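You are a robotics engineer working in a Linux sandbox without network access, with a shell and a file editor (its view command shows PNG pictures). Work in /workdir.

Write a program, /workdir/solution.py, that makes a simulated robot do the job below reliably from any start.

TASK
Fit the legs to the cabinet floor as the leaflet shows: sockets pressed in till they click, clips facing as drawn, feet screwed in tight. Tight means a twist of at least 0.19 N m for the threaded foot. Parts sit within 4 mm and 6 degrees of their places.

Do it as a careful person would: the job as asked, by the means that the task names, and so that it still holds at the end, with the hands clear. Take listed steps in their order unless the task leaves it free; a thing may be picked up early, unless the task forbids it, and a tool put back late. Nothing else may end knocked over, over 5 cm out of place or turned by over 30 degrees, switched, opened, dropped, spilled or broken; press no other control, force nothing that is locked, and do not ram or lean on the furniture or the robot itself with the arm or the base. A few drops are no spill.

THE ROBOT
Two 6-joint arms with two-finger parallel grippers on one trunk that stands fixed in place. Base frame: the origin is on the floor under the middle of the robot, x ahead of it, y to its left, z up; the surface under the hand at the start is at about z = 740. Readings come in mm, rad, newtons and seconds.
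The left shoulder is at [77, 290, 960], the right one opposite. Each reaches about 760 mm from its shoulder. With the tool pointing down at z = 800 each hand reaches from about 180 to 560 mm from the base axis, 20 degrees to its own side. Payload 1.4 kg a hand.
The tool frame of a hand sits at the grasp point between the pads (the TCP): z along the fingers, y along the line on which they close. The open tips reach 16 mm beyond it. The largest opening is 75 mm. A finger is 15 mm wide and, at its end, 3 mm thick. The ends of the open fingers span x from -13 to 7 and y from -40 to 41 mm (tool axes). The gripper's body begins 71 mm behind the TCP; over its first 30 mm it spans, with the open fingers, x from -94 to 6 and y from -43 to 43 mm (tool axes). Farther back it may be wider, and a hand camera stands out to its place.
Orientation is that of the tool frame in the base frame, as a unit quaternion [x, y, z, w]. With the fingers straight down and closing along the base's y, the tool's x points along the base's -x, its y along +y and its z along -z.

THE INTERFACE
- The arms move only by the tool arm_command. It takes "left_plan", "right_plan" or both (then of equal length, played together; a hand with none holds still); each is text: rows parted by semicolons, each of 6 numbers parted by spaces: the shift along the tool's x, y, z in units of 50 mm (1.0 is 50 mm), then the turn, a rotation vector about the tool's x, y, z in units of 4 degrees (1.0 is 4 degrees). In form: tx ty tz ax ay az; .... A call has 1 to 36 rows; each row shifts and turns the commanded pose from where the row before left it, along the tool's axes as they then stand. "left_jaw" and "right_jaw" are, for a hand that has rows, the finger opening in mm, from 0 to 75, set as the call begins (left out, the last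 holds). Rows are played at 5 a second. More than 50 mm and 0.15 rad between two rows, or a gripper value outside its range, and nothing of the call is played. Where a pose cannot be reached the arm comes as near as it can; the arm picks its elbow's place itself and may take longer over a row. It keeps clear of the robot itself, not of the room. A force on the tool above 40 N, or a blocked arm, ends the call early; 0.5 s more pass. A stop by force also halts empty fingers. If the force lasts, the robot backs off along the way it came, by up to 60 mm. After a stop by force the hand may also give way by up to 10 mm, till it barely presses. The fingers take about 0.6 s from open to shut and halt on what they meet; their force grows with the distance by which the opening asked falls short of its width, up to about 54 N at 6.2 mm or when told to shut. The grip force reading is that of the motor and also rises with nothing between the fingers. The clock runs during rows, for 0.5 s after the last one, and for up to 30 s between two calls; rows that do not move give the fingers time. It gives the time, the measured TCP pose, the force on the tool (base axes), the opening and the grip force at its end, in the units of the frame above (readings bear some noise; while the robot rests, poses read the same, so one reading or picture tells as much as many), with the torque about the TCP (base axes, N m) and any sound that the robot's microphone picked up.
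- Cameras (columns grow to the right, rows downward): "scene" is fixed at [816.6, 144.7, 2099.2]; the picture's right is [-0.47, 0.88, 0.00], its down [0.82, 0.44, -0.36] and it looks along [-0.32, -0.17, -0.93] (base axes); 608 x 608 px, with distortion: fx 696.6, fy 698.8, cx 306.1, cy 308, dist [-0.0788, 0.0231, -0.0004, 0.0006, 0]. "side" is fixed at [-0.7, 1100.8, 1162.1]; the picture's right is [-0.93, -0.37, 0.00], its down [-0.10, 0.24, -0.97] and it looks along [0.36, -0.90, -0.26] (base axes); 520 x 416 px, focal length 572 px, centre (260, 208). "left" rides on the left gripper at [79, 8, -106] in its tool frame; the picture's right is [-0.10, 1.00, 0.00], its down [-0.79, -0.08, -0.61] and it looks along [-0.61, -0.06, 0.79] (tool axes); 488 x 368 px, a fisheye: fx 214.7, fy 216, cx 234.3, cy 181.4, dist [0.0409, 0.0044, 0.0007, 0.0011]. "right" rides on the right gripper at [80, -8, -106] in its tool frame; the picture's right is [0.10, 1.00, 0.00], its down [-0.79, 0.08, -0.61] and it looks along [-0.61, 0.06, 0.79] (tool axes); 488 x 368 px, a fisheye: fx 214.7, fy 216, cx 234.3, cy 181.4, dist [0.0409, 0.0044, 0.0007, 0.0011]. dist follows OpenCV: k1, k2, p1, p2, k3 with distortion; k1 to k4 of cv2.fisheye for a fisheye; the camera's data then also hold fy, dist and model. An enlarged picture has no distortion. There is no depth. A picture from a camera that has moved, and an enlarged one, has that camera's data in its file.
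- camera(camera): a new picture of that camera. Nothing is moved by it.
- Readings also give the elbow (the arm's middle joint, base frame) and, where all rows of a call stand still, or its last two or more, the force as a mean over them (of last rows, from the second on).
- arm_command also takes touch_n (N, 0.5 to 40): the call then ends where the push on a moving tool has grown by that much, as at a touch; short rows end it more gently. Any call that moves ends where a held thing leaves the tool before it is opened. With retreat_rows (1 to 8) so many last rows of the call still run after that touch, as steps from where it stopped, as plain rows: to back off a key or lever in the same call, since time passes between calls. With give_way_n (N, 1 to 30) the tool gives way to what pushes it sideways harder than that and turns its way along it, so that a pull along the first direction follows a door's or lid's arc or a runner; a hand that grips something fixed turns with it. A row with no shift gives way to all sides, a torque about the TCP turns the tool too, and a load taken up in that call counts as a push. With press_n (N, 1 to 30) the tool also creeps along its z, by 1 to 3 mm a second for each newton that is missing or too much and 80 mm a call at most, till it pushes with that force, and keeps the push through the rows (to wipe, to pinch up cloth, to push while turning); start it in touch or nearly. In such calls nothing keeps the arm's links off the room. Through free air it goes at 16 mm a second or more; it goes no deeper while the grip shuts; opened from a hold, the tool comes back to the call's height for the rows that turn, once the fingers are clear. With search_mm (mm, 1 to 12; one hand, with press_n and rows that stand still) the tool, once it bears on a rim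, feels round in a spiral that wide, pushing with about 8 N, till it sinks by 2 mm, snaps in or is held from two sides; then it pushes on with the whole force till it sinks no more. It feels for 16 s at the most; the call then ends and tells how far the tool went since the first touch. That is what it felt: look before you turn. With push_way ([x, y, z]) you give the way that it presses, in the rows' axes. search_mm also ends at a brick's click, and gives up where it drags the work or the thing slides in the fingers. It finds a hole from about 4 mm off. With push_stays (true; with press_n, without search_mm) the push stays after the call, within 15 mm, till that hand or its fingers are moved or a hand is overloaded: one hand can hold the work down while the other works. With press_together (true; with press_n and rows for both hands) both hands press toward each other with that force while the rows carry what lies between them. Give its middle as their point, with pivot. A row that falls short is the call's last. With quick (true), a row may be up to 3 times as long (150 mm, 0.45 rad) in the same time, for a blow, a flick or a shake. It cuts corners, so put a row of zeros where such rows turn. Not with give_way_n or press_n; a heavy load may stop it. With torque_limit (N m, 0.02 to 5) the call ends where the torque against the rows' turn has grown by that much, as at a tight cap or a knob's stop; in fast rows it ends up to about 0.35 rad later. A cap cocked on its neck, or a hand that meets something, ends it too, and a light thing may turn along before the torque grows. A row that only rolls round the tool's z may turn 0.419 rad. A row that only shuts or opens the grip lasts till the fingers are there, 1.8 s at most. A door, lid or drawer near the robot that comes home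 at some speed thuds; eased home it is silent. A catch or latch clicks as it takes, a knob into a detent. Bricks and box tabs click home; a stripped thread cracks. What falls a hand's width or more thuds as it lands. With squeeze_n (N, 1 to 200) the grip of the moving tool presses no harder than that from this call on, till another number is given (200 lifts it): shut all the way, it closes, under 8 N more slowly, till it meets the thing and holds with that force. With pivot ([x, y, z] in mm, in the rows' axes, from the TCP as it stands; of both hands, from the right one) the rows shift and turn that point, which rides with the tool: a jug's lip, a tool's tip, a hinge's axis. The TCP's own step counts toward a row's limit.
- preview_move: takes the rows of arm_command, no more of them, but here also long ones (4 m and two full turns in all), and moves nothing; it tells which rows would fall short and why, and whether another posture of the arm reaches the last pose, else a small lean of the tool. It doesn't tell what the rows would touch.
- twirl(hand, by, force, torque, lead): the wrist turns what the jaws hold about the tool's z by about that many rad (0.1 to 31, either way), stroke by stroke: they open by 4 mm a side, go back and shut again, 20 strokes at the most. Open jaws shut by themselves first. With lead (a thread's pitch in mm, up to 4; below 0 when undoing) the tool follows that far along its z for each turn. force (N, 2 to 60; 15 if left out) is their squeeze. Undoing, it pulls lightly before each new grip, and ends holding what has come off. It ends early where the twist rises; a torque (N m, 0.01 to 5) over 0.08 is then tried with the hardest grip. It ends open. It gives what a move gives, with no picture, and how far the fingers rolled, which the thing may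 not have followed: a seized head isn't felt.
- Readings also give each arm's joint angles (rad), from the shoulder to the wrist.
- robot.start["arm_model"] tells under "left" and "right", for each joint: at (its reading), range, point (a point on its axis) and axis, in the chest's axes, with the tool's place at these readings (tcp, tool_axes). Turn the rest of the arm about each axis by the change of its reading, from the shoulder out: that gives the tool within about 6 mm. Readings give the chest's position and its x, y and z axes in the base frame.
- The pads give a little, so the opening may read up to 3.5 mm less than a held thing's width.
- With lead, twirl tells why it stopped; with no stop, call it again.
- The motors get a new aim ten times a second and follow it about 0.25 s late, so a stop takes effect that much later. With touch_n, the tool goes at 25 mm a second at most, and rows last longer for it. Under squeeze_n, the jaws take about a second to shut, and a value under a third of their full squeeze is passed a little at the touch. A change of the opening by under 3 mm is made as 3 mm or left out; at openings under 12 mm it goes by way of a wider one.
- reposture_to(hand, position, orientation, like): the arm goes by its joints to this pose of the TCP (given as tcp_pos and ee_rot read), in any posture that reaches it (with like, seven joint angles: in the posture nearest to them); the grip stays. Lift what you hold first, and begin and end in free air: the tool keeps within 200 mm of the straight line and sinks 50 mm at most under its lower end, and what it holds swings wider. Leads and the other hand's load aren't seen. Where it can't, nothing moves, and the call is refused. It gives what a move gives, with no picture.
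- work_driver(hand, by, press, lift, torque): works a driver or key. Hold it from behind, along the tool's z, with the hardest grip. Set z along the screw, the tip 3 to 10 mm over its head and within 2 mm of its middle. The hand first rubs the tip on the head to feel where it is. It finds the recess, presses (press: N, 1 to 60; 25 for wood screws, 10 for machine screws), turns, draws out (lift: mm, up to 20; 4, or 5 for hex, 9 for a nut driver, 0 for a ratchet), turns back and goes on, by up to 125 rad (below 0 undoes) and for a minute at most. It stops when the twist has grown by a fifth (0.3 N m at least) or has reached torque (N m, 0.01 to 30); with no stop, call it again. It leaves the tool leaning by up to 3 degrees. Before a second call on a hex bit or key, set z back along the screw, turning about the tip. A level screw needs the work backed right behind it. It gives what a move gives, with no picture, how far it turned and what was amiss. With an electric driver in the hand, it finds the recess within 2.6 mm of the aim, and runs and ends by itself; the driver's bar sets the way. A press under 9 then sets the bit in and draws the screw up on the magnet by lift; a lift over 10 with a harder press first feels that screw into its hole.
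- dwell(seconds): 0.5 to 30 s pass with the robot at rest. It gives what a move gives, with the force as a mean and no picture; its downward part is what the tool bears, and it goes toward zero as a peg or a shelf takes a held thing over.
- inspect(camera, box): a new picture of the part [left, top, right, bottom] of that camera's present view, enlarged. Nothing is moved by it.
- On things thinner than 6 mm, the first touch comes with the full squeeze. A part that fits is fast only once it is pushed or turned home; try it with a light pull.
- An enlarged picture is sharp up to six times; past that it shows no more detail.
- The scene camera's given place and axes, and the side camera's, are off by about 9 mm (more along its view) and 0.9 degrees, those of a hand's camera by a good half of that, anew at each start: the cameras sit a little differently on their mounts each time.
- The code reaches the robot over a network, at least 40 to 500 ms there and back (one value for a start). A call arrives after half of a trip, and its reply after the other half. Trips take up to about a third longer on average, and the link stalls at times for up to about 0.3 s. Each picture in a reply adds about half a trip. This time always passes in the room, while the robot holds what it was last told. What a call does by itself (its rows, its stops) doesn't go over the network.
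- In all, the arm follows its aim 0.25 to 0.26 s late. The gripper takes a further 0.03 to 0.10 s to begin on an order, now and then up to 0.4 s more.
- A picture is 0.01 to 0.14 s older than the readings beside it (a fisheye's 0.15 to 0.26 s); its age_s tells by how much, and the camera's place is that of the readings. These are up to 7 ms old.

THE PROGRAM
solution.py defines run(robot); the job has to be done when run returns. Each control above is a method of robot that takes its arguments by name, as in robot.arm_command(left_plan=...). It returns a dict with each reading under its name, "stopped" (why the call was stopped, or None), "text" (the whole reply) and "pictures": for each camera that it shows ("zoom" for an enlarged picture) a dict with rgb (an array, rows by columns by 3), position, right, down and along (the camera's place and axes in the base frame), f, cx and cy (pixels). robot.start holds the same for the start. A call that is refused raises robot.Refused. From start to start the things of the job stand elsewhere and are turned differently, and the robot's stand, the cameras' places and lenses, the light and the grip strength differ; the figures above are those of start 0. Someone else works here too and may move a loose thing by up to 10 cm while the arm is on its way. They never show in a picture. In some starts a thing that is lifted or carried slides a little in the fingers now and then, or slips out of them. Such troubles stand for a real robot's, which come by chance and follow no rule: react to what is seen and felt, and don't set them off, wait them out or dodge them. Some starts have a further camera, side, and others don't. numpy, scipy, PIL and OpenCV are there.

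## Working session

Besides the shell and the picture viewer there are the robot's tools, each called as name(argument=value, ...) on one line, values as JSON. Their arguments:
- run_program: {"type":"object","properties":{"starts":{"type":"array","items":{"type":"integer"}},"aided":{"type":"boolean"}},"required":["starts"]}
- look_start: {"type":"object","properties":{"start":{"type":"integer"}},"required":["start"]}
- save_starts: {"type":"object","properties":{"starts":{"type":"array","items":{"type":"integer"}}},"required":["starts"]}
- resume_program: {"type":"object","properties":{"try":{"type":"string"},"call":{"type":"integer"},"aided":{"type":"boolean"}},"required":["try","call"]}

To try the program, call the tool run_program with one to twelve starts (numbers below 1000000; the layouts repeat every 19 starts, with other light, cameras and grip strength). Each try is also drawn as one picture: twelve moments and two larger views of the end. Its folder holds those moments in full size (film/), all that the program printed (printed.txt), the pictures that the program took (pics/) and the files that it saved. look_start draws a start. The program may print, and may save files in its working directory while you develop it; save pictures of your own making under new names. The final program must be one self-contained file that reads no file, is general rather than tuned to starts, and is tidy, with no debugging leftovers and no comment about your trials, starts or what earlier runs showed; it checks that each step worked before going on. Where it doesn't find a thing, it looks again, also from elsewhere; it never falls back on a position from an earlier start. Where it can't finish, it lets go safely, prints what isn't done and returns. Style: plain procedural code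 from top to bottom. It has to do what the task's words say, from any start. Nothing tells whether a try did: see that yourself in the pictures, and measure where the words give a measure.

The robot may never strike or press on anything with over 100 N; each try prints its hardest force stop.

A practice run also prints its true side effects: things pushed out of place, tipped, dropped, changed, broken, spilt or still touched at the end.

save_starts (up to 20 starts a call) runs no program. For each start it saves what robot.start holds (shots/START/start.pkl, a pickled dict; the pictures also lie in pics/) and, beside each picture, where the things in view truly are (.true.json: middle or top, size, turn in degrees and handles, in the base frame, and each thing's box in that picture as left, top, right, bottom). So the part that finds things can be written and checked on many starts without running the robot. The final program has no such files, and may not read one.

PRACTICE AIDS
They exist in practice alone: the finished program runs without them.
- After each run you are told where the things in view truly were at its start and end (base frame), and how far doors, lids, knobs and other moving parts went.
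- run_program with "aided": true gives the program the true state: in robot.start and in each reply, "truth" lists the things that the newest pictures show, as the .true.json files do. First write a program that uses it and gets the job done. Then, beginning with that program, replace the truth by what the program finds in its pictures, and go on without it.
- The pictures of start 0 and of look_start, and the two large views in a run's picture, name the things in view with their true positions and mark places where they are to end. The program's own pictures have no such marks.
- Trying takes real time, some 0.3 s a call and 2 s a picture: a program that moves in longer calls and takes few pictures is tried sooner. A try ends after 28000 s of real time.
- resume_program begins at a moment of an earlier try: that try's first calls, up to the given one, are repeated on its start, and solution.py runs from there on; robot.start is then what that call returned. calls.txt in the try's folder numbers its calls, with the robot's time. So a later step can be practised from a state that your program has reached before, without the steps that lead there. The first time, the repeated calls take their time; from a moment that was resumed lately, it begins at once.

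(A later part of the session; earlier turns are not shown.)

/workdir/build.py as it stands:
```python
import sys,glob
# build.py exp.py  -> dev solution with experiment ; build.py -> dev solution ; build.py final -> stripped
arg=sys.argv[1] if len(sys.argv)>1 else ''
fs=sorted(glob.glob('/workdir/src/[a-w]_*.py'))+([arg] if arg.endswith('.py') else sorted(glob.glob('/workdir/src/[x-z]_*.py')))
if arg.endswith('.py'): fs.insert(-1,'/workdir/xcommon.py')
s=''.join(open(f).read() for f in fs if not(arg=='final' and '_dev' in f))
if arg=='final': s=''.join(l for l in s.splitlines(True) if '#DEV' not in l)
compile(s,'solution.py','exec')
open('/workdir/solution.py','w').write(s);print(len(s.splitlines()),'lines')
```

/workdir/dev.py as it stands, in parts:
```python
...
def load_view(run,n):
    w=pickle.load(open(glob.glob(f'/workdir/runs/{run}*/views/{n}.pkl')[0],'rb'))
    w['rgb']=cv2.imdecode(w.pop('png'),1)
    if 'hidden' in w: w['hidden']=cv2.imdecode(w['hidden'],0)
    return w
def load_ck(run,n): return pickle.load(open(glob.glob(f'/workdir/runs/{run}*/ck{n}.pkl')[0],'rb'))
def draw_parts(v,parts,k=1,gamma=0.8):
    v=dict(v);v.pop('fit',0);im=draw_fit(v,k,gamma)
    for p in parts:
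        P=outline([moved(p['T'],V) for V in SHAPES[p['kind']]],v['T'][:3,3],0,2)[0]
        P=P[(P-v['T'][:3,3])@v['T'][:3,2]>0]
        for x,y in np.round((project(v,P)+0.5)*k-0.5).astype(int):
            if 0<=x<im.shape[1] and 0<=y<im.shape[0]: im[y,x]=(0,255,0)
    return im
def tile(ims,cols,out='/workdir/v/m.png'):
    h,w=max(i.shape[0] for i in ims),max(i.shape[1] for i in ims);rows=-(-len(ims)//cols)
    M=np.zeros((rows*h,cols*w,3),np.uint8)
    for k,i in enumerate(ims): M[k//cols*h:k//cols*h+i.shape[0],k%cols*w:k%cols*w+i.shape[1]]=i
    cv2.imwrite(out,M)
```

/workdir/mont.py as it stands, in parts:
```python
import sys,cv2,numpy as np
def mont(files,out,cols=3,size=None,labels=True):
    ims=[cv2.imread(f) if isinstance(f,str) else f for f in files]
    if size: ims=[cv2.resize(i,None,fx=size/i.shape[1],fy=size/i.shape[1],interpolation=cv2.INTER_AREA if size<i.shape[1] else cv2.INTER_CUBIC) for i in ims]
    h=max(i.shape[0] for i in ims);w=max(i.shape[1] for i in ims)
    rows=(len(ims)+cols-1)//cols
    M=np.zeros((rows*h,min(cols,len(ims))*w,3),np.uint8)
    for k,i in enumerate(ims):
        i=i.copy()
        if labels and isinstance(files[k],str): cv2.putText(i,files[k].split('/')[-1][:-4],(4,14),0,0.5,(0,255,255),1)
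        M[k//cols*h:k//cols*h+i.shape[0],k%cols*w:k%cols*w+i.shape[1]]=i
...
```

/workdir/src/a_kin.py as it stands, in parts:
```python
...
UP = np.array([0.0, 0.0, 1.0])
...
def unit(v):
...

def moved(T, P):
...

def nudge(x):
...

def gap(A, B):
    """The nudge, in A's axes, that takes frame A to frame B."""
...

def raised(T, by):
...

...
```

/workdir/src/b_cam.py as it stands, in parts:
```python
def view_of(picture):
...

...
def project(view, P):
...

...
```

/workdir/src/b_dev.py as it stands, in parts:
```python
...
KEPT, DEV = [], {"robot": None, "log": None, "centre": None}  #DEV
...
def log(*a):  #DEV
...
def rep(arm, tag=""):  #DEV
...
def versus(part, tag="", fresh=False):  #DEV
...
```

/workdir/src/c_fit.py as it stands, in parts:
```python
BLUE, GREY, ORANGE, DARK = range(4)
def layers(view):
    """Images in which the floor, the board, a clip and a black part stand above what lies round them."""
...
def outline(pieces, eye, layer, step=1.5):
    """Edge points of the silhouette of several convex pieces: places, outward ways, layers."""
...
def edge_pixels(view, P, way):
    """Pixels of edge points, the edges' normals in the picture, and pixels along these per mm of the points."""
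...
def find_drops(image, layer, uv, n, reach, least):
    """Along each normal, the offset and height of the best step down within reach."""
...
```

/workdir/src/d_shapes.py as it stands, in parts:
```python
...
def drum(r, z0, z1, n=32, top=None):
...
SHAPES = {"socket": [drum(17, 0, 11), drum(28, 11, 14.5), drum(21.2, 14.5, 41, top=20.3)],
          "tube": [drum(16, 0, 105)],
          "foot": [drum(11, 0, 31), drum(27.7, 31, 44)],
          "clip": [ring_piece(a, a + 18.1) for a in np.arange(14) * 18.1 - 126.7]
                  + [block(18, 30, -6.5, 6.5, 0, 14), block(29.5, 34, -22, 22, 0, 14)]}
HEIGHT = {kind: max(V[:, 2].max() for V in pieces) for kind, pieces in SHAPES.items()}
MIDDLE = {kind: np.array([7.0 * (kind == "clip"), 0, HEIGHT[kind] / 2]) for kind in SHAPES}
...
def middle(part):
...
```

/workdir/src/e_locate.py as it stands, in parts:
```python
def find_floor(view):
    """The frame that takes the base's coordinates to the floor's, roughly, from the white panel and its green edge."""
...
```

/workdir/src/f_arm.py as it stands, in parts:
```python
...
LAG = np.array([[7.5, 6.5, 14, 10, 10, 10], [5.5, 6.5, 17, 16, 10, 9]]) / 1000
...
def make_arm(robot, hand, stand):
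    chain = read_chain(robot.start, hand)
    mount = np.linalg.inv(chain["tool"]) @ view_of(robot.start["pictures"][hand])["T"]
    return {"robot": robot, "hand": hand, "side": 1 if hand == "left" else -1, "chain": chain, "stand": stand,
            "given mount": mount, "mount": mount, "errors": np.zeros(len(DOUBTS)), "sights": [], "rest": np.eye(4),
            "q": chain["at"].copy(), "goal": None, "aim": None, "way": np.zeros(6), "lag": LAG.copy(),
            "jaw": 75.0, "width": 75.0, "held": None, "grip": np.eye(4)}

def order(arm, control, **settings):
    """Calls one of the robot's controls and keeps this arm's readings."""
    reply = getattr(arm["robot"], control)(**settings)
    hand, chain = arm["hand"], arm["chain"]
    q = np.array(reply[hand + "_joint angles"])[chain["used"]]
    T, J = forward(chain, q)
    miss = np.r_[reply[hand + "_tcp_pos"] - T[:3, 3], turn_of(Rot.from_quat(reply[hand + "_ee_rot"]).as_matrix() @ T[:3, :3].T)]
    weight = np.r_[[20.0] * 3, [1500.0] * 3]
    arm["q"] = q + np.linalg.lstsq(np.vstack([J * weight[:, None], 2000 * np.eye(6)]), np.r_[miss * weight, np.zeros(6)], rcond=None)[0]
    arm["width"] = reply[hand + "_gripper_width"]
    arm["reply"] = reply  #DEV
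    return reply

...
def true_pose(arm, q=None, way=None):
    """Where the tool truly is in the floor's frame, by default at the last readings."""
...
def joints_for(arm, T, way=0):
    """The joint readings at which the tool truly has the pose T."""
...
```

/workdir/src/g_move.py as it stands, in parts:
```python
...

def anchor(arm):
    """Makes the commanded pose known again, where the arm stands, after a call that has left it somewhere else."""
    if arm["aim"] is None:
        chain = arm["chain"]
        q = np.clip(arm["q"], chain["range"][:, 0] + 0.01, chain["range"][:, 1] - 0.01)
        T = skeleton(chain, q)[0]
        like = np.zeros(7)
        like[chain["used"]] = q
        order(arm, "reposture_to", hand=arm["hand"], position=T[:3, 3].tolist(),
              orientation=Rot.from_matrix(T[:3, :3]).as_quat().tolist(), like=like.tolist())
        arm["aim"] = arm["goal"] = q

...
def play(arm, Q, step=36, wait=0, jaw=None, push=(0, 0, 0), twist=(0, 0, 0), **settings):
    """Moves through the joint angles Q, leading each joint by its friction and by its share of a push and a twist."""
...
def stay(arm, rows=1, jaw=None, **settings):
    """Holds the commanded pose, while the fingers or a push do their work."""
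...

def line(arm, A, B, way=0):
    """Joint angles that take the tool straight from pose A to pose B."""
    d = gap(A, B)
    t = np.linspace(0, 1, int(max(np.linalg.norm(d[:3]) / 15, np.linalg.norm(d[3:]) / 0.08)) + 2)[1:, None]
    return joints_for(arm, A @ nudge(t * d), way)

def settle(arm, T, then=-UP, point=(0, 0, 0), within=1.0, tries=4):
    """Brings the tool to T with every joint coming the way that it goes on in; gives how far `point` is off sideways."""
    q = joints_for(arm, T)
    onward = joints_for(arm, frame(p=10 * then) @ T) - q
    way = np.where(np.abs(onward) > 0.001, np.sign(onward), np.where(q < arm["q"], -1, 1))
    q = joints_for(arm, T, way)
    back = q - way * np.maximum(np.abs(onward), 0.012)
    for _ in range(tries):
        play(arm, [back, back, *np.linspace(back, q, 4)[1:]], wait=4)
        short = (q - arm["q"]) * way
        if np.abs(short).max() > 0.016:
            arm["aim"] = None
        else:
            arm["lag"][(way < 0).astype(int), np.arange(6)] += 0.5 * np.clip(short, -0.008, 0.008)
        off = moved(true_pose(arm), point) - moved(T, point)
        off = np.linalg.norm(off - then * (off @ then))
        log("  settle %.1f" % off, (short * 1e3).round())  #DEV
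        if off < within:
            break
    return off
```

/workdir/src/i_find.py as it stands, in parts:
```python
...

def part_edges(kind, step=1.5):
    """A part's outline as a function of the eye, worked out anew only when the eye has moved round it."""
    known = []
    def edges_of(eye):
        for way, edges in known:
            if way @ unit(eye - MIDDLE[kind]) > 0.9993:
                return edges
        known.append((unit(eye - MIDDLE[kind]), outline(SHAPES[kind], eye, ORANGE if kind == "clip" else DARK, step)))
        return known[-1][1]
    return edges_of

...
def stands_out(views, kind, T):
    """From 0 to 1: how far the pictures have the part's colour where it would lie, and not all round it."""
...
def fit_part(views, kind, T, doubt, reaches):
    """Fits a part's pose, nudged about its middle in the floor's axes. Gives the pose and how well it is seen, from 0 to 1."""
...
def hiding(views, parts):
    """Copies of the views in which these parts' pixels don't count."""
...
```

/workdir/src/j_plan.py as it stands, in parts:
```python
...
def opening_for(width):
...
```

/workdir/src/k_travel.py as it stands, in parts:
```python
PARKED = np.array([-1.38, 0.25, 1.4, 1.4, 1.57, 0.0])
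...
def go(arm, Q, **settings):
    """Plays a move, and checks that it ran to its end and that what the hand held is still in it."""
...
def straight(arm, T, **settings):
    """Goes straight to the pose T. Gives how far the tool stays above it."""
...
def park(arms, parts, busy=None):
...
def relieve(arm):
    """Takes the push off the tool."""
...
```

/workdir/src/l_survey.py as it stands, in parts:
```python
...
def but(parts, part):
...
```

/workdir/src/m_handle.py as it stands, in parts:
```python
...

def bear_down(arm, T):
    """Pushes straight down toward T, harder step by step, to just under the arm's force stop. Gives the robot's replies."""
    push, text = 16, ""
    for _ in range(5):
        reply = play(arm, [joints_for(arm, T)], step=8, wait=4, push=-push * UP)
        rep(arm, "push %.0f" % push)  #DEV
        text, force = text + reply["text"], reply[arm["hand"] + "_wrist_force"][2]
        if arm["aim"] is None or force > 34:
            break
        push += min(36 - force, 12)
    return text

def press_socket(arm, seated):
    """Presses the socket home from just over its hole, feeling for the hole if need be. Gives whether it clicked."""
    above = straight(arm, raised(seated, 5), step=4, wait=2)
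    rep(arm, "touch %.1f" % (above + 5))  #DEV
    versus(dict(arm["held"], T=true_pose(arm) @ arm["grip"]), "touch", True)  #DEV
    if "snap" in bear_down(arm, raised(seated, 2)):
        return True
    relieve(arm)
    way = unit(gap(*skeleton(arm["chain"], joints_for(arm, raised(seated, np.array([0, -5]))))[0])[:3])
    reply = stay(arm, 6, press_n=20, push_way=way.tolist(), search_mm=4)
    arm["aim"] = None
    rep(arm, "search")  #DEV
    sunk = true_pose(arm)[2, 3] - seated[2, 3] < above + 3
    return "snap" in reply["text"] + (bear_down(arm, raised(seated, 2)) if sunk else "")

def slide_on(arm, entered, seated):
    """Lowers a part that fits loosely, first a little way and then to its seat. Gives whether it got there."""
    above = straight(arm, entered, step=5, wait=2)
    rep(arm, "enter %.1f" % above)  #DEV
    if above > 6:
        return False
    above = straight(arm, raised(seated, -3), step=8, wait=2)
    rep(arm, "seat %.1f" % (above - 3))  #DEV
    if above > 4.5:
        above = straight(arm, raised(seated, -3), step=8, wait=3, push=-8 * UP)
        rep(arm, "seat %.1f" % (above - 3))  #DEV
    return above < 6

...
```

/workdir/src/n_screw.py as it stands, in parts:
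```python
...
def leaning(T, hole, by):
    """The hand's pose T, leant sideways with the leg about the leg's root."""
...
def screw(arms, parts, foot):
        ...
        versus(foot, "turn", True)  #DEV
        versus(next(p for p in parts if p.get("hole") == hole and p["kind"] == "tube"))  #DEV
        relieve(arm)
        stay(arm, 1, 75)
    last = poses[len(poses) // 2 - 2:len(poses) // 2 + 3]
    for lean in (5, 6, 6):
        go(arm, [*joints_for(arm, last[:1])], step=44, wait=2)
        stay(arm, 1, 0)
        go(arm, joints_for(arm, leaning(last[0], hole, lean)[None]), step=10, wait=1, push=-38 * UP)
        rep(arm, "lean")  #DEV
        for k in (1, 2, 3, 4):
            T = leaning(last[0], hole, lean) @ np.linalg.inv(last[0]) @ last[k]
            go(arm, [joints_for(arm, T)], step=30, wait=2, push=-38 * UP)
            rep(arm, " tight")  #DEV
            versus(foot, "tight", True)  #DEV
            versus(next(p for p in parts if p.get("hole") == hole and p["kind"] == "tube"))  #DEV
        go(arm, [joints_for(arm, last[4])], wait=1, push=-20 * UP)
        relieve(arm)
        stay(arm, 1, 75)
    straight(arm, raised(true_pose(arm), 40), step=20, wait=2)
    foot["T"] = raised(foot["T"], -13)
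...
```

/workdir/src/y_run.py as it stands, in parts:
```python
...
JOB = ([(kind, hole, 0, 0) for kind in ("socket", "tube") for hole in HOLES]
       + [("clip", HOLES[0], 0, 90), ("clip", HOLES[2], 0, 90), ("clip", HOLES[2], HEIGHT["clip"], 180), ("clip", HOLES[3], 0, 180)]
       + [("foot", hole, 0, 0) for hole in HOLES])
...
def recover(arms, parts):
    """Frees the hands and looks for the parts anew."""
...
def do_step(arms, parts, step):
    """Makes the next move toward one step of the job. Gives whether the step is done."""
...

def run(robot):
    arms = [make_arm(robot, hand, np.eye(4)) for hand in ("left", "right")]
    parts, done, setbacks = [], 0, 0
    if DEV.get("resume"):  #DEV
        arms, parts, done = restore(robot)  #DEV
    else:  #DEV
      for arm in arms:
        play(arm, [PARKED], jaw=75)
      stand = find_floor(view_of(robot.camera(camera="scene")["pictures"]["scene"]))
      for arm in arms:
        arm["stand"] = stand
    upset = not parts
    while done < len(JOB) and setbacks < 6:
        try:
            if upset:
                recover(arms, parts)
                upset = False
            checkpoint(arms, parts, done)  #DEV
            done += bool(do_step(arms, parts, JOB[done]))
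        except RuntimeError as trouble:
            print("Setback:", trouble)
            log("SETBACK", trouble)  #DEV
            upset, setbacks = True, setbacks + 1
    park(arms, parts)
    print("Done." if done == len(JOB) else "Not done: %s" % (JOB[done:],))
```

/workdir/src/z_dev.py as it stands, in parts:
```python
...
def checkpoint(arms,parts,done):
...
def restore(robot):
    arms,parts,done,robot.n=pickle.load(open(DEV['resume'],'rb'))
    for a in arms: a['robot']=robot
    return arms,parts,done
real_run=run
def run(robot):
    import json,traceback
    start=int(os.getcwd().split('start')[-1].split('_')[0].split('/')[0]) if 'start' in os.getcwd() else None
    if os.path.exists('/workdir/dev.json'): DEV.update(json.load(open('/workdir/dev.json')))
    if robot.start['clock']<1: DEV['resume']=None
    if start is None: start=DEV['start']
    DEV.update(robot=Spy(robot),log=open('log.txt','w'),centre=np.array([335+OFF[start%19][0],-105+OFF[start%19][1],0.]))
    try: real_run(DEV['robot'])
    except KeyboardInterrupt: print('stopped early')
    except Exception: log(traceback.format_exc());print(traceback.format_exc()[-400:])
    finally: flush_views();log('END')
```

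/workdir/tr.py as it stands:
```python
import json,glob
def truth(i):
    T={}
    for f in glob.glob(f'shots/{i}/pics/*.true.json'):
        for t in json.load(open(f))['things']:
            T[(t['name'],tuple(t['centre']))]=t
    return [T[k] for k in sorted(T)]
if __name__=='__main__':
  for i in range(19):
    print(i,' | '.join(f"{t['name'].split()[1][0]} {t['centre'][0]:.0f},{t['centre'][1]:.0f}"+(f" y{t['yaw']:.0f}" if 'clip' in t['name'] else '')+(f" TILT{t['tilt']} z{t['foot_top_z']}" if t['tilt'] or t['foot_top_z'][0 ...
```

```bash
cd /workdir && cat > /tmp/crop.py <<'E'
import sys;sys.path.insert(0,'/workdir')
from dev import *
ims=[]
for run,n,ck,at in [('026_start14',216,213,(109,262)),('026_start14',218,213,(109,262)),('026_start14',239,236,(109,-262)),('026_start13',276,43,(43,262)),('026_start13',413,43,(109,-262)),('026_start13',415,43,(109,-262))]:
    v=load_view(run,n);parts=load_ck(run,ck)[1];p=min(parts,key=lambda p:np.linalg.norm(middle(p)[:2]-at))
    k=3;im=draw_parts(v,[p],k,0.7);c=((project(v,middle(p))+0.5)*k).astype(int)
    im=cv2.copyMakeBorder(im,200,200,200,200,0);ims.append(im[c[1]:c[1]+400,c[0]+40:c[0]+360])
tile(ims,6)
E
python3 /tmp/crop.py
```

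```text
(no output)
```

View /workdir/v/m.png

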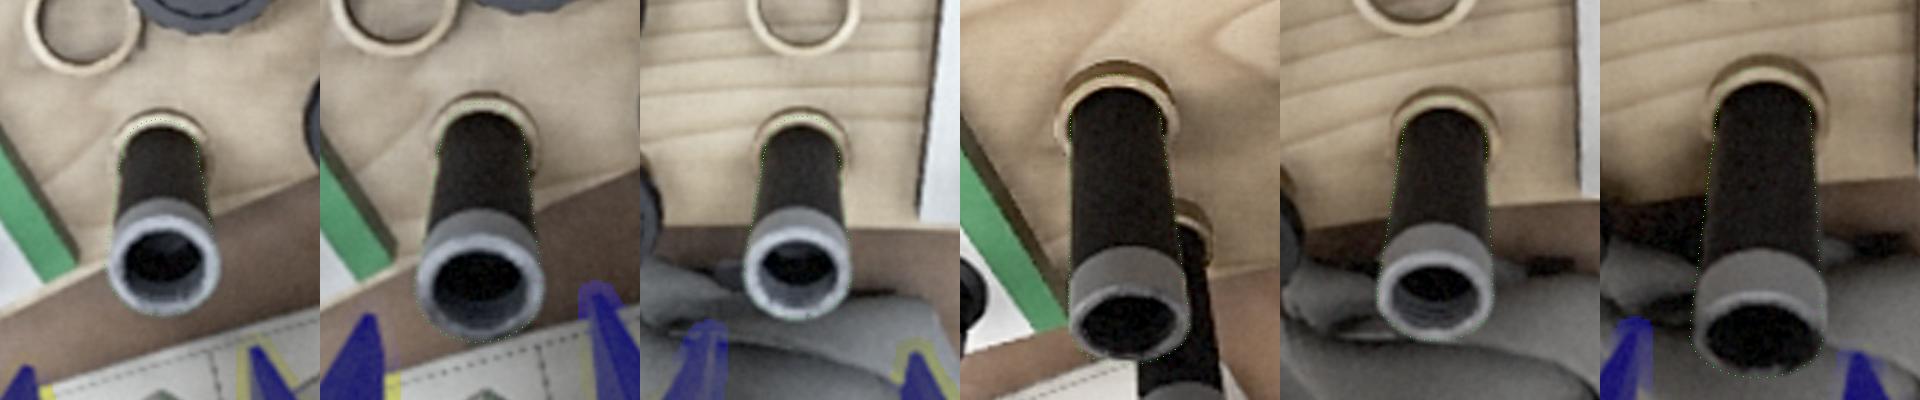

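```bash
cd /workdir && python3 - <<'E'
def sub(f,a,b,n=1):
    s=open('src/'+f).read();assert s.count(a)>=1,(f,a);open('src/'+f,'w').write(s.replace(a,b,n))
sub('i_find.py','''def part_edges(kind, step=1.5):''','''def tube_edges(eye, step):
    """A tube's outline but for its lower end, which a holder may hide, with the near edges of its grey band and its bore."""
    P, way, _ = outline(SHAPES["tube"], eye, DARK, step)
    edges = [(P[P[:, 2] > 11], way[P[:, 2] > 11])]
    out = drum(1, 0, 0, int(90 / step))[:int(90 / step)]
    for r, z, lighter, face in ((16, BAND_Z, UP + 0 * out, out), (BORE_R, HEIGHT["tube"], out, UP)):
        P = r * out + z * UP
        way = unit(np.cross(np.cross(UP, out), P - eye))
        ok = (np.sum(unit(eye - P) * face, 1) > 0.2) & (out @ unit(eye * [1, 1, 0]) > 0.3)
        edges.append((P[ok], (way * np.sign(np.sum(way * lighter, 1))[:, None])[ok]))
    P, way = (np.vstack(e) for e in zip(*edges))
    return P, way, np.full(len(P), DARK)

def part_edges(kind, step=1.5):''')
sub('i_find.py','''        known.append((unit(eye - MIDDLE[kind]), outline(SHAPES[kind], eye, ORANGE if kind == "clip" else DARK, step)))''','''        edges = tube_edges(eye, step) if kind == "tube" else outline(SHAPES[kind], eye, ORANGE if kind == "clip" else DARK, step)
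        known.append((unit(eye - MIDDLE[kind]), edges))''')
sub('d_shapes.py','''HEIGHT = {''','''BAND_Z, BORE_R = 92.0, 11.6
HEIGHT = {''')
E
cat > /tmp/t.py <<'E'
import sys;sys.path.insert(0,'/workdir')
import dev
from dev import *
cases=[('026_start14',216,213,(109,262)),('026_start14',218,213,(109,262)),('026_start14',239,236,(109,-262)),('026_start14',241,236,(109,-262)),('026_start14',193,188,(43,-262)),('026_start13',276,43,(43,262)),('026_start13',278,43,(43,262)),('026_start13',413,43,(109,-262)),('026_start13',415,43,(109,-262)),('026_start6',248,43,(43,-262))]
for run,n,ck,at in cases:
    v=load_view(run,n);parts=load_ck(run,ck)[1];p=min(parts,key=lambda p:np.linalg.norm(middle(p)[:2]-at))
    vs=hiding([v],but(parts,p));T,share=fit_part(vs,'tube',p['T'],[4,4,0.7,0,0,0],(9,6,4,3,2,2))
    P,way,l=tube_edges(moved(np.linalg.inv(T),v['T'][:3,3]),1.5);uv,nn,G=edge_pixels(v,moved(T,P),way@T[:3,:3].T)
    off,h=find_drops(layers(v),l,uv,nn,3,0.06);mm=off/np.sum(G*(way@T[:3,:3].T),1)
    band=(P[:,2]==dev.BAND_Z)&(h>0);bore=(np.hypot(P[:,0],P[:,1])<13)&(h>0);side=(P[:,2]<90)&(h>0)
    print(n,(T[:3,3]-[*at,752]).round(1),'%.2f'%share,'band %.1f (%d) bore %.1f (%d) side %.1f'%(np.median(mm[band]),band.sum(),np.median(mm[bore]),bore.sum(),np.median(mm[side])),'%.2f'%stands_out(vs,'tube',T))
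E
python3 /tmp/t.py
```

```text
216 [-0.3  0.9 -0.1] 0.46 band 0.6 (16) bore 0.2 (24) side 0.1 1.00
218 [-0.2  0.6 -0.1] 0.50 band 0.1 (19) bore 0.4 (24) side -0.0 1.00
239 [ 0.2 -0.6 -0.2] 0.38 band 0.3 (19) bore 0.4 (24) side -0.0 0.89
241 [-0.5 -0.  -0.4] 0.36 band 0.2 (20) bore 0.5 (24) side -0.1 0.83
193 [-0.4  0.1 -0.1] 0.53 band 0.1 (19) bore 0.7 (24) side -0.0 1.00
276 [-0.9  0.6 -0.3] 0.44 band 0.0 (22) bore 0.8 (24) side -0.0 1.00
278 [-0.8  0.5 -0.5] 0.53 band 0.1 (23) bore 0.4 (24) side -0.1 1.00
413 [ 0.  -0.4 -0.3] 0.36 band 0.2 (20) bore 0.4 (24) side -0.0 0.84
415 [-0.4  0.4 -0.5] 0.30 band 0.2 (22) bore 0.5 (24) side -0.5 0.71
248 [-0.5  0.5 -0.4] 0.53 band -0.1 (20) bore 0.4 (25) side -0.1 1.00
```

```bash
cd /workdir && python3 - <<'E'
def sub(f,a,b,n=1):
    s=open('src/'+f).read();assert s.count(a)>=1,(f,a);open('src/'+f,'w').write(s.replace(a,b,n))
def cut(f,a,b,new):
    s=open('src/'+f).read();i=s.index(a);j=s.index(b,i) if b else len(s);open('src/'+f,'w').write(s[:i]+new+s[j:])
sub('d_shapes.py','92.0, 11.6','92.0, 12.1')
cut('g_move.py','def line(','def settle','''def line(arm, B):
    """Joint angles that take the tool straight to the pose B from where it is meant to be."""
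    anchor(arm)
    A = true_pose(arm, arm["goal"], arm["way"])
    onward = joints_for(arm, B, arm["way"]) - arm["goal"]
    d = gap(A, B)
    t = np.linspace(0, 1, int(max(np.linalg.norm(d[:3]) / 15, np.linalg.norm(d[3:]) / 0.08)) + 2)[1:, None]
    return joints_for(arm, A @ nudge(t * d), np.where(np.abs(onward) > 0.004, np.sign(onward), arm["way"]))

''')
sub('k_travel.py','''    anchor(arm)
    Q = line(arm, true_pose(arm, arm["goal"]), T)''','''    Q = line(arm, T)''')
sub('f_arm.py','''    arm["width"] = reply[hand + "_gripper_width"]
''','''    arm["width"] = reply[hand + "_gripper_width"]
    arm["clicked"] |= "snap" in reply["text"]
''')
sub('f_arm.py','''"held": None, "grip": np.eye(4)}''','''"held": None, "grip": np.eye(4), "clicked": False}''')
cut('m_handle.py','def bear_down','def slide_on','''def bear_down(arm, T):
    """Pushes straight down toward T, harder step by step, to just under the arm's force stop."""
    push = 16
    for _ in range(5):
        reply = play(arm, line(arm, T), step=8, wait=2, push=-push * UP)
        rep(arm, "push %.0f" % push)  #DEV
        force = reply[arm["hand"] + "_wrist_force"][2]
        if arm["aim"] is None or force > (28 if arm["clicked"] else 34):
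            break
        push += min(36 - force, 12)
    relieve(arm)

def press_socket(arm, seated):
    """Presses the socket home from just over its hole, with a new grip if it sticks half way. Gives whether it clicked."""
    arm["clicked"] = False
    above = straight(arm, raised(seated, 5), step=4, wait=2)
    rep(arm, "touch %.1f" % (above + 5))  #DEV
    versus(dict(arm["held"], T=true_pose(arm) @ arm["grip"]), "touch", True)  #DEV
    for _ in range(3):
        bear_down(arm, raised(seated, 2))
        rep(arm, "eased")  #DEV
        if arm["clicked"] or true_pose(arm)[2, 3] - seated[2, 3] > 7:
            break
        stay(arm, 3, opening_for(arm["width"]))
        settle(arm, raised(seated, 4))
        stay(arm, 1, 0)
    return arm["clicked"]

''')
sub('z_dev.py','''    for a in arms: a['robot']=robot
''','''    for a in arms:
        a['robot']=robot
        if 'goal' not in a: a.update(goal=None,aim=None,lag=LAG.copy(),clicked=False)
''')
sub('n_screw.py','''        go(arm, joints_for(arm, leaning(last[0], hole, lean)[None]), step=10, wait=1, push=-38 * UP)''','''        play(arm, joints_for(arm, leaning(last[0], hole, lean)[None]), step=10, push=-38 * UP)''')
sub('n_screw.py','''            go(arm, [joints_for(arm, T)], step=30, wait=2, push=-38 * UP)''','''            play(arm, [joints_for(arm, T)], step=30, wait=0, push=-38 * UP)''')
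E
echo '{"until":16,"resume":"/workdir/runs/026_start14/ck257.pkl","start":14}' > dev.json; python3 build.py; tail -3 runs/026_start14/calls.txt | cut -c1-200
```

```text
1546 lines
255 487.1 s arm_command
256 488.9 s arm_command
257 489.1 s camera
```

resume_program(try="026_start14", call=257, aided=true)

```text
start 14: the program ran to its end; ended at 489 s after 0 calls; force stops 0; side effects: none; picture: runs/028_start14/film.png
truly, at the start (base frame, mm): leg tube middle [392.0, 312.0, 804.0], turned -91.0 degrees; leg tube middle [378.0, -367.0, 804.0], turned -90.0 degrees; leg tube middle [444.0, 157.0, 804.0], turned -90.0 degrees; leg tube middle [444.0, -367.0, 804.0], turned -90.0 degrees; kickboard clip middle [202.0, 256.0, 759.0], turned -96.0 degrees; kickboard clip middle [207.0, -463.0, 759.0], turned -30.0 degrees; kickboard clip middle [250.0, 320.0, 759.0], turned 175.0 degrees; kickboard clip middle [285.0, -466.0, 759.0], turned -84.0 degrees; leg socket middle [215.0, 167.0, 772.0], turned -90.0 degrees; threaded foot middle [374.0, 206.0, 774.0], turned -91.0 degrees; leg socket middle [215.0, -377.0, 772.0], turned -90.0 degrees; threaded foot middle [372.0, -450.0, 774.0], turned -90.0 degrees; leg socket middle [278.0, 244.0, 772.0], turned 80.0 degrees; threaded foot middle [455.0, 240.0, 774.0], turned -90.0 degrees; leg socket middle [300.0, -377.0, 772.0], turned -90.0 degrees; threaded foot middle [455.0, -450.0, 774.0], turned -90.0 degrees
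truly, at the end (base frame, mm): leg tube middle [420.0, 55.0, 827.0], turned -139.0 degrees; leg tube middle [420.0, -265.0, 826.0], turned -64.0 degrees; leg tube middle [250.0, 56.0, 826.0], turned -117.0 degrees; leg tube middle [250.0, -265.0, 826.0], turned -72.0 degrees; kickboard clip middle [202.0, 256.0, 759.0], turned -96.0 degrees; kickboard clip middle [207.0, -463.0, 759.0], turned -30.0 degrees; kickboard clip middle [250.0, 320.0, 759.0], turned 175.0 degrees; kickboard clip middle [285.0, -466.0, 759.0], turned -84.0 degrees; leg socket middle [250.0, 55.0, 779.0], turned -102.0 degrees; threaded foot middle [374.0, 206.0, 774.0], turned -91.0 degrees; leg socket middle [420.0, -265.0, 779.0], turned -55.0 degrees; threaded foot middle [372.0, -450.0, 774.0], turned -90.0 degrees; leg socket middle [420.0, 55.0, 780.0], turned 10.0 degrees; threaded foot middle [455.0, 240.0, 774.0], turned -90.0 degrees; leg socket middle [250.0, -265.0, 779.0], turned 4.0 degrees; threaded foot middle [455.0, -450.0, 774.0], turned -90.0 degrees
^^^^^^^^^
  File "solution.py", line 1483, in run
    arms = [make_arm(robot, hand, np.eye(4)) for hand in ("left", "right")]
            ~~~~~~~~^^^^^^^^^^^^^^^^^^^^^^^^
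  File "solution.py", line 461, in make_arm
    mount = np.linalg.inv(chain["tool"]) @ view_of(robot.start["pictures"][hand])["T"]
                                                   ~~~~~~~~~~~~~~~~~~~~~~~^^^^^^
KeyError: 'left'
```

```bash
cd /workdir && python3 - <<'E'
def sub(f,a,b,n=1):
    s=open('src/'+f).read();assert s.count(a)>=1,(f,a);open('src/'+f,'w').write(s.replace(a,b,n))
def cut(f,a,b,new):
    s=open('src/'+f).read();i=s.index(a);j=s.index(b,i) if b else len(s);open('src/'+f,'w').write(s[:i]+new+s[j:])
cut('y_run.py','def run(',None,'''def work(arms, parts, done):
    setbacks, upset = 0, not parts
    while done < len(JOB) and setbacks < 6:
        try:
            if upset:
                recover(arms, parts)
                upset = False
            checkpoint(arms, parts, done)  #DEV
            done += bool(do_step(arms, parts, JOB[done]))
        except RuntimeError as trouble:
            print("Setback:", trouble)
            log("SETBACK", trouble)  #DEV
            upset, setbacks = True, setbacks + 1
    park(arms, parts)
    print("Done." if done == len(JOB) else "Not done: %s" % (JOB[done:],))

def run(robot):
    arms = [make_arm(robot, hand, np.eye(4)) for hand in ("left", "right")]
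    for arm in arms:
        play(arm, [PARKED], jaw=75)
    stand = find_floor(view_of(robot.camera(camera="scene")["pictures"]["scene"]))
    for arm in arms:
        arm["stand"] = stand
    work(arms, [], 0)
''')
sub('z_dev.py',"try: real_run(DEV['robot'])","try: work(*restore(DEV['robot'])) if DEV.get('resume') else real_run(DEV['robot'])")
E
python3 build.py
```

```text
1545 lines
```

resume_program(try="026_start14", call=257, aided=true)

```text
start 14: the program ran to its end; ended at 4114 s after 2049 calls; force stops 0; side effects: none; picture: runs/029_start14/film.png
truly, at the start (base frame, mm): leg tube middle [392.0, 312.0, 804.0], turned -91.0 degrees; leg tube middle [378.0, -367.0, 804.0], turned -90.0 degrees; leg tube middle [444.0, 157.0, 804.0], turned -90.0 degrees; leg tube middle [444.0, -367.0, 804.0], turned -90.0 degrees; kickboard clip middle [202.0, 256.0, 759.0], turned -96.0 degrees; kickboard clip middle [207.0, -463.0, 759.0], turned -30.0 degrees; kickboard clip middle [250.0, 320.0, 759.0], turned 175.0 degrees; kickboard clip middle [285.0, -466.0, 759.0], turned -84.0 degrees; leg socket middle [215.0, 167.0, 772.0], turned -90.0 degrees; threaded foot middle [374.0, 206.0, 774.0], turned -91.0 degrees; leg socket middle [215.0, -377.0, 772.0], turned -90.0 degrees; threaded foot middle [372.0, -450.0, 774.0], turned -90.0 degrees; leg socket middle [278.0, 244.0, 772.0], turned 80.0 degrees; threaded foot middle [455.0, 240.0, 774.0], turned -90.0 degrees; leg socket middle [300.0, -377.0, 772.0], turned -90.0 degrees; threaded foot middle [455.0, -450.0, 774.0], turned -90.0 degrees
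truly, at the end (base frame, mm): leg tube middle [423.0, 55.0, 826.0], turned -96.0 degrees; leg tube middle [422.0, -265.0, 826.0], turned -25.0 degrees; leg tube middle [253.0, 55.0, 826.0], turned -78.0 degrees; leg tube middle [252.0, -265.0, 826.0], turned -70.0 degrees; kickboard clip middle [260.0, 65.0, 807.0], turned 142.0 degrees; kickboard clip middle [239.0, -264.0, 809.0], turned -97.0 degrees; kickboard clip middle [437.0, 54.0, 809.0], turned 86.0 degrees; kickboard clip middle [250.0, 68.0, 821.0], turned -171.0 degrees; leg socket middle [253.0, 55.0, 779.0], turned -102.0 degrees; threaded foot middle [423.0, 55.0, 871.0], turned -29.0 degrees; leg socket middle [422.0, -265.0, 779.0], turned -56.0 degrees; threaded foot middle [422.0, -265.0, 871.0], turned -20.0 degrees; leg socket middle [423.0, 55.0, 779.0], turned 9.0 degrees; threaded foot middle [253.0, 55.0, 871.0], turned -89.0 degrees; leg socket middle [252.0, -265.0, 779.0], turned 4.0 degrees; threaded foot middle [270.0, -168.0, 792.0], turned -58.0 degrees
Setback: the fingers met something beside a foot
Setback: the fingers met something beside a foot
Setback: the fingers met something beside a foot
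Setback: the fingers met something beside a foot
Setback: the fingers met something beside a foot
Setback: the fingers met something beside a foot
Not done: [('foot', (-85.0, -160.0), 0, 0)]
```

```bash
cd /workdir && grep -E "MOVE|SETBACK|DONE|STOP|strokes|HEARD" runs/029_start14/log.txt | cut -c1-170 | head -70
```

```text
#257 t489 c1 MOVE ('clip', (85.0, 160.0), 0, 90) left [-85. 421. 759.] pitch 5 w 40.4 
#318 t594 c3 MOVE ('clip', (85.0, 160.0), 0, 90) left [-76.  69. 777.] pitch 5 w 40.4 
#339 t631 c3    truth DONE clip [ 85. 176. 808.] est-truth [ 0. -5. -1.] tilt 8/0.0 yaw 180.0/-180.0 [797.0, 818.0]
#339 t631 c3 MOVE ('clip', (-85.0, 160.0), 0, 90) left [-128.  361.  759.] pitch 5 w 40.4 
#361 t673 c4    truth DONE clip [-85. 176. 808.] est-truth [ 0. -5. -1.] tilt 9/0.0 yaw -179.0/-180.0 [797.0, 819.0]
#361 t673 c4 MOVE ('clip', (-85.0, 160.0), np.float64(14.0), 180) right [ -45. -361.  759.] pitch 5 w 40.4 
#384 t720 c5    truth DONE clip [-100.  161.  823.] est-truth [ 4. -1. -2.] tilt 11/0.0 yaw -92.0/-90.0 [811.0, 834.0]
#384 t720 c5 MOVE ('clip', (-85.0, -160.0), 0, 180) right [-126. -354.  759.] pitch 0 w 40.4 
#389 t729 c5 STOP None ["right hand out of reach, approached as far as the arm can: row 1 (row 1: the arm would meet the robot's body; short by 8.0 mm and 0.017 rad)"]
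#391 t731 c5 STOP None ["right hand out of reach, approached as far as the arm can: row 1 (row 1: the arm would meet the robot's body; short by 8.0 mm and 0.017 rad)"]
#393 t733 c5 STOP None ["right hand out of reach, approached as far as the arm can: row 1 (row 1: the arm would meet the robot's body; short by 8.0 mm and 0.017 rad)"]
#395 t735 c5 STOP None ["right hand out of reach, approached as far as the arm can: row 1 (row 1: the arm would meet the robot's body; short by 6.0 mm and 0.017 rad)"]
#412 t765 c5    truth DONE clip [-101. -160.  807.] est-truth [5. 0. 0.] tilt 3/0.0 yaw -90.0/-90.0 [799.0, 815.0]
#412 t765 c6 MOVE ('foot', (85.0, 160.0), 0, 0) left [ 39. 311. 774.] pitch 10 w 55.4 
#473 t870 c9 MOVE ('foot', (85.0, 160.0), 0, 0) left [-75.  74. 792.] pitch 10 w 55.4 
#529 t958 c12 MOVE ('foot', (85.0, 160.0), 0, 0) left [-75.  74. 792.] pitch 10 w 55.4 
#593 t1068 c15 MOVE ('foot', (85.0, 160.0), 0, 0) left [-77.  73. 792.] pitch 10 w 55.4 
#649 t1157 c18 MOVE ('foot', (85.0, 160.0), 0, 0) left [-77.  73. 792.] pitch 10 w 55.4 
#694 t1235 c19    truth DONE foot [ 86. 160. 883.] est-truth [-1.  0.  0.] tilt 0/0.0 yaw -70.0 [861.0, 905.0]
#694 t1235 c20 strokes left 17 pitch 5
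#755 t1414 c20 STOP stopped in row 6 (left hand): the arm was blocked; the commanded pose is now the measured one []
#757 t1417 c20 STOP stopped in row 4 (left hand): the arm was blocked; the commanded pose is now the measured one []
#760 t1420 c20 STOP stopped in row 5 (left hand): the arm was blocked; the commanded pose is now the measured one []
#763 t1423 c20 STOP stopped in row 6 (left hand): the arm was blocked; the commanded pose is now the measured one []
#766 t1426 c20 STOP stopped in row 5 (left hand): the arm was blocked; the commanded pose is now the measured one []
#774 t1438 c20 STOP stopped in row 7 (left hand): the arm was blocked; the commanded pose is now the measured one []
#776 t1441 c20 STOP stopped in row 5 (left hand): the arm was blocked; the commanded pose is now the measured one []
#779 t1444 c20 STOP stopped in row 6 (left hand): the arm was blocked; the commanded pose is now the measured one []
#782 t1447 c20 STOP stopped in row 5 (left hand): the arm was blocked; the commanded pose is now the measured one []
#785 t1450 c20 STOP stopped in row 6 (left hand): the arm was blocked; the commanded pose is now the measured one []
#793 t1462 c20 STOP stopped in row 7 (left hand): the arm was blocked; the commanded pose is now the measured one []
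#795 t1465 c20 STOP stopped in row 4 (left hand): the arm was blocked; the commanded pose is now the measured one []
#798 t1468 c20 STOP stopped in row 5 (left hand): the arm was blocked; the commanded pose is now the measured one []
#801 t1471 c20 STOP stopped in row 6 (left hand): the arm was blocked; the commanded pose is now the measured one []
#804 t1474 c20 STOP stopped in row 5 (left hand): the arm was blocked; the commanded pose is now the measured one []
#812 t1482 c21 MOVE ('foot', (85.0, -160.0), 0, 0) right [  37. -345.  774.] pitch 5 w 55.4 
#872 t1586 c24 MOVE ('foot', (85.0, -160.0), 0, 0) right [-79. -72. 792.] pitch 5 w 55.4 
#932 t1685 c26 MOVE ('foot', (85.0, -160.0), 0, 0) right [-77. -72. 792.] pitch 5 w 55.4 
#990 t1779 c29 MOVE ('foot', (85.0, -160.0), 0, 0) right [-78. -73. 792.] pitch 5 w 55.4 
#1019 t1823 c30    truth DONE foot [  85. -161.  883.] est-truth [0. 1. 0.] tilt 0/0.0 yaw -59.0 [861.0, 905.0]
#1019 t1823 c30 strokes right 17 pitch 0
#1123 t2044 c32 MOVE ('foot', (-85.0, 160.0), 0, 0) left [120. 345. 774.] pitch 5 w 55.4 
#1148 t2092 c32    truth DONE foot [-84. 160. 883.] est-truth [-1.  0.  0.] tilt 0/0.0 yaw -126.0 [861.0, 905.0]
#1148 t2092 c32 strokes left 17 pitch 0
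#1252 t2313 c34 MOVE ('foot', (-85.0, -160.0), 0, 0) right [ 120. -345.  774.] pitch 5 w 55.4 
#1314 t2420 c36 MOVE ('foot', (-85.0, -160.0), 0, 0) right [-78. -72. 792.] pitch 5 w 55.4 
#1375 t2520 c39 MOVE ('foot', (-85.0, -160.0), 0, 0) right [-78. -73. 791.] pitch 5 w 55.4 
#1429 t2602 c41 MOVE ('foot', (-85.0, -160.0), 0, 0) right [-78. -73. 791.] pitch 5 w 55.4 
#1486 t2691 c43 MOVE ('foot', (-85.0, -160.0), 0, 0) right [-78. -72. 791.] pitch 5 w 55.4 
#1544 t2783 c46 MOVE ('foot', (-85.0, -160.0), 0, 0) right [-79. -73. 791.] pitch 5 w 55.4 
#1600 t2870 c48 MOVE ('foot', (-85.0, -160.0), 0, 0) right [-78. -72. 791.] pitch 5 w 55.4 
#1657 t2961 c51 MOVE ('foot', (-85.0, -160.0), 0, 0) right [-78. -72. 791.] pitch 5 w 55.4 
#1711 t3042 c53 MOVE ('foot', (-85.0, -160.0), 0, 0) right [-77. -72. 791.] pitch 5 w 55.4 
#1763 t3119 c56 MOVE ('foot', (-85.0, -160.0), 0, 0) right [-79. -74. 791.] pitch 5 w 55.4 
#1816 t3198 c58 MOVE ('foot', (-85.0, -160.0), 0, 0) right [-80. -73. 792.] pitch 5 w 55.4 
#1875 t3293 c61 MOVE ('foot', (-85.0, -160.0), 0, 0) right [-79. -72. 792.] pitch 5 w 55.4 
#1939 t3401 c63 MOVE ('foot', (-85.0, -160.0), 0, 0) right [-79. -72. 791.] pitch 5 w 55.4 
#2062 t3604 c66 MOVE ('foot', (-85.0, -160.0), 0, 0) right [-68. -63. 792.] pitch 5 w 55.4 
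#2075 t3626 c66 SETBACK the fingers met something beside a foot
#2107 t3684 c74 MOVE ('foot', (-85.0, -160.0), 0, 0) right [-68. -63. 792.] pitch 5 w 55.4 
#2121 t3716 c75 SETBACK the fingers met something beside a foot
#2153 t3774 c83 MOVE ('foot', (-85.0, -160.0), 0, 0) right [-68. -63. 792.] pitch 5 w 55.4 
#2167 t3806 c83 SETBACK the fingers met something beside a foot
#2199 t3865 c99 MOVE ('foot', (-85.0, -160.0), 0, 0) right [-68. -63. 792.] pitch 5 w 55.4 
#2213 t3905 c99 SETBACK the fingers met something beside a foot
#2245 t3964 c119 MOVE ('foot', (-85.0, -160.0), 0, 0) right [-68. -63. 792.] pitch 5 w 55.4 
#2259 t4007 c119 SETBACK the fingers met something beside a foot
#2291 t4066 c138 MOVE ('foot', (-85.0, -160.0), 0, 0) right [-68. -63. 792.] pitch 5 w 55.4 
#2305 t4108 c139 SETBACK the fingers met something beside a foot
```

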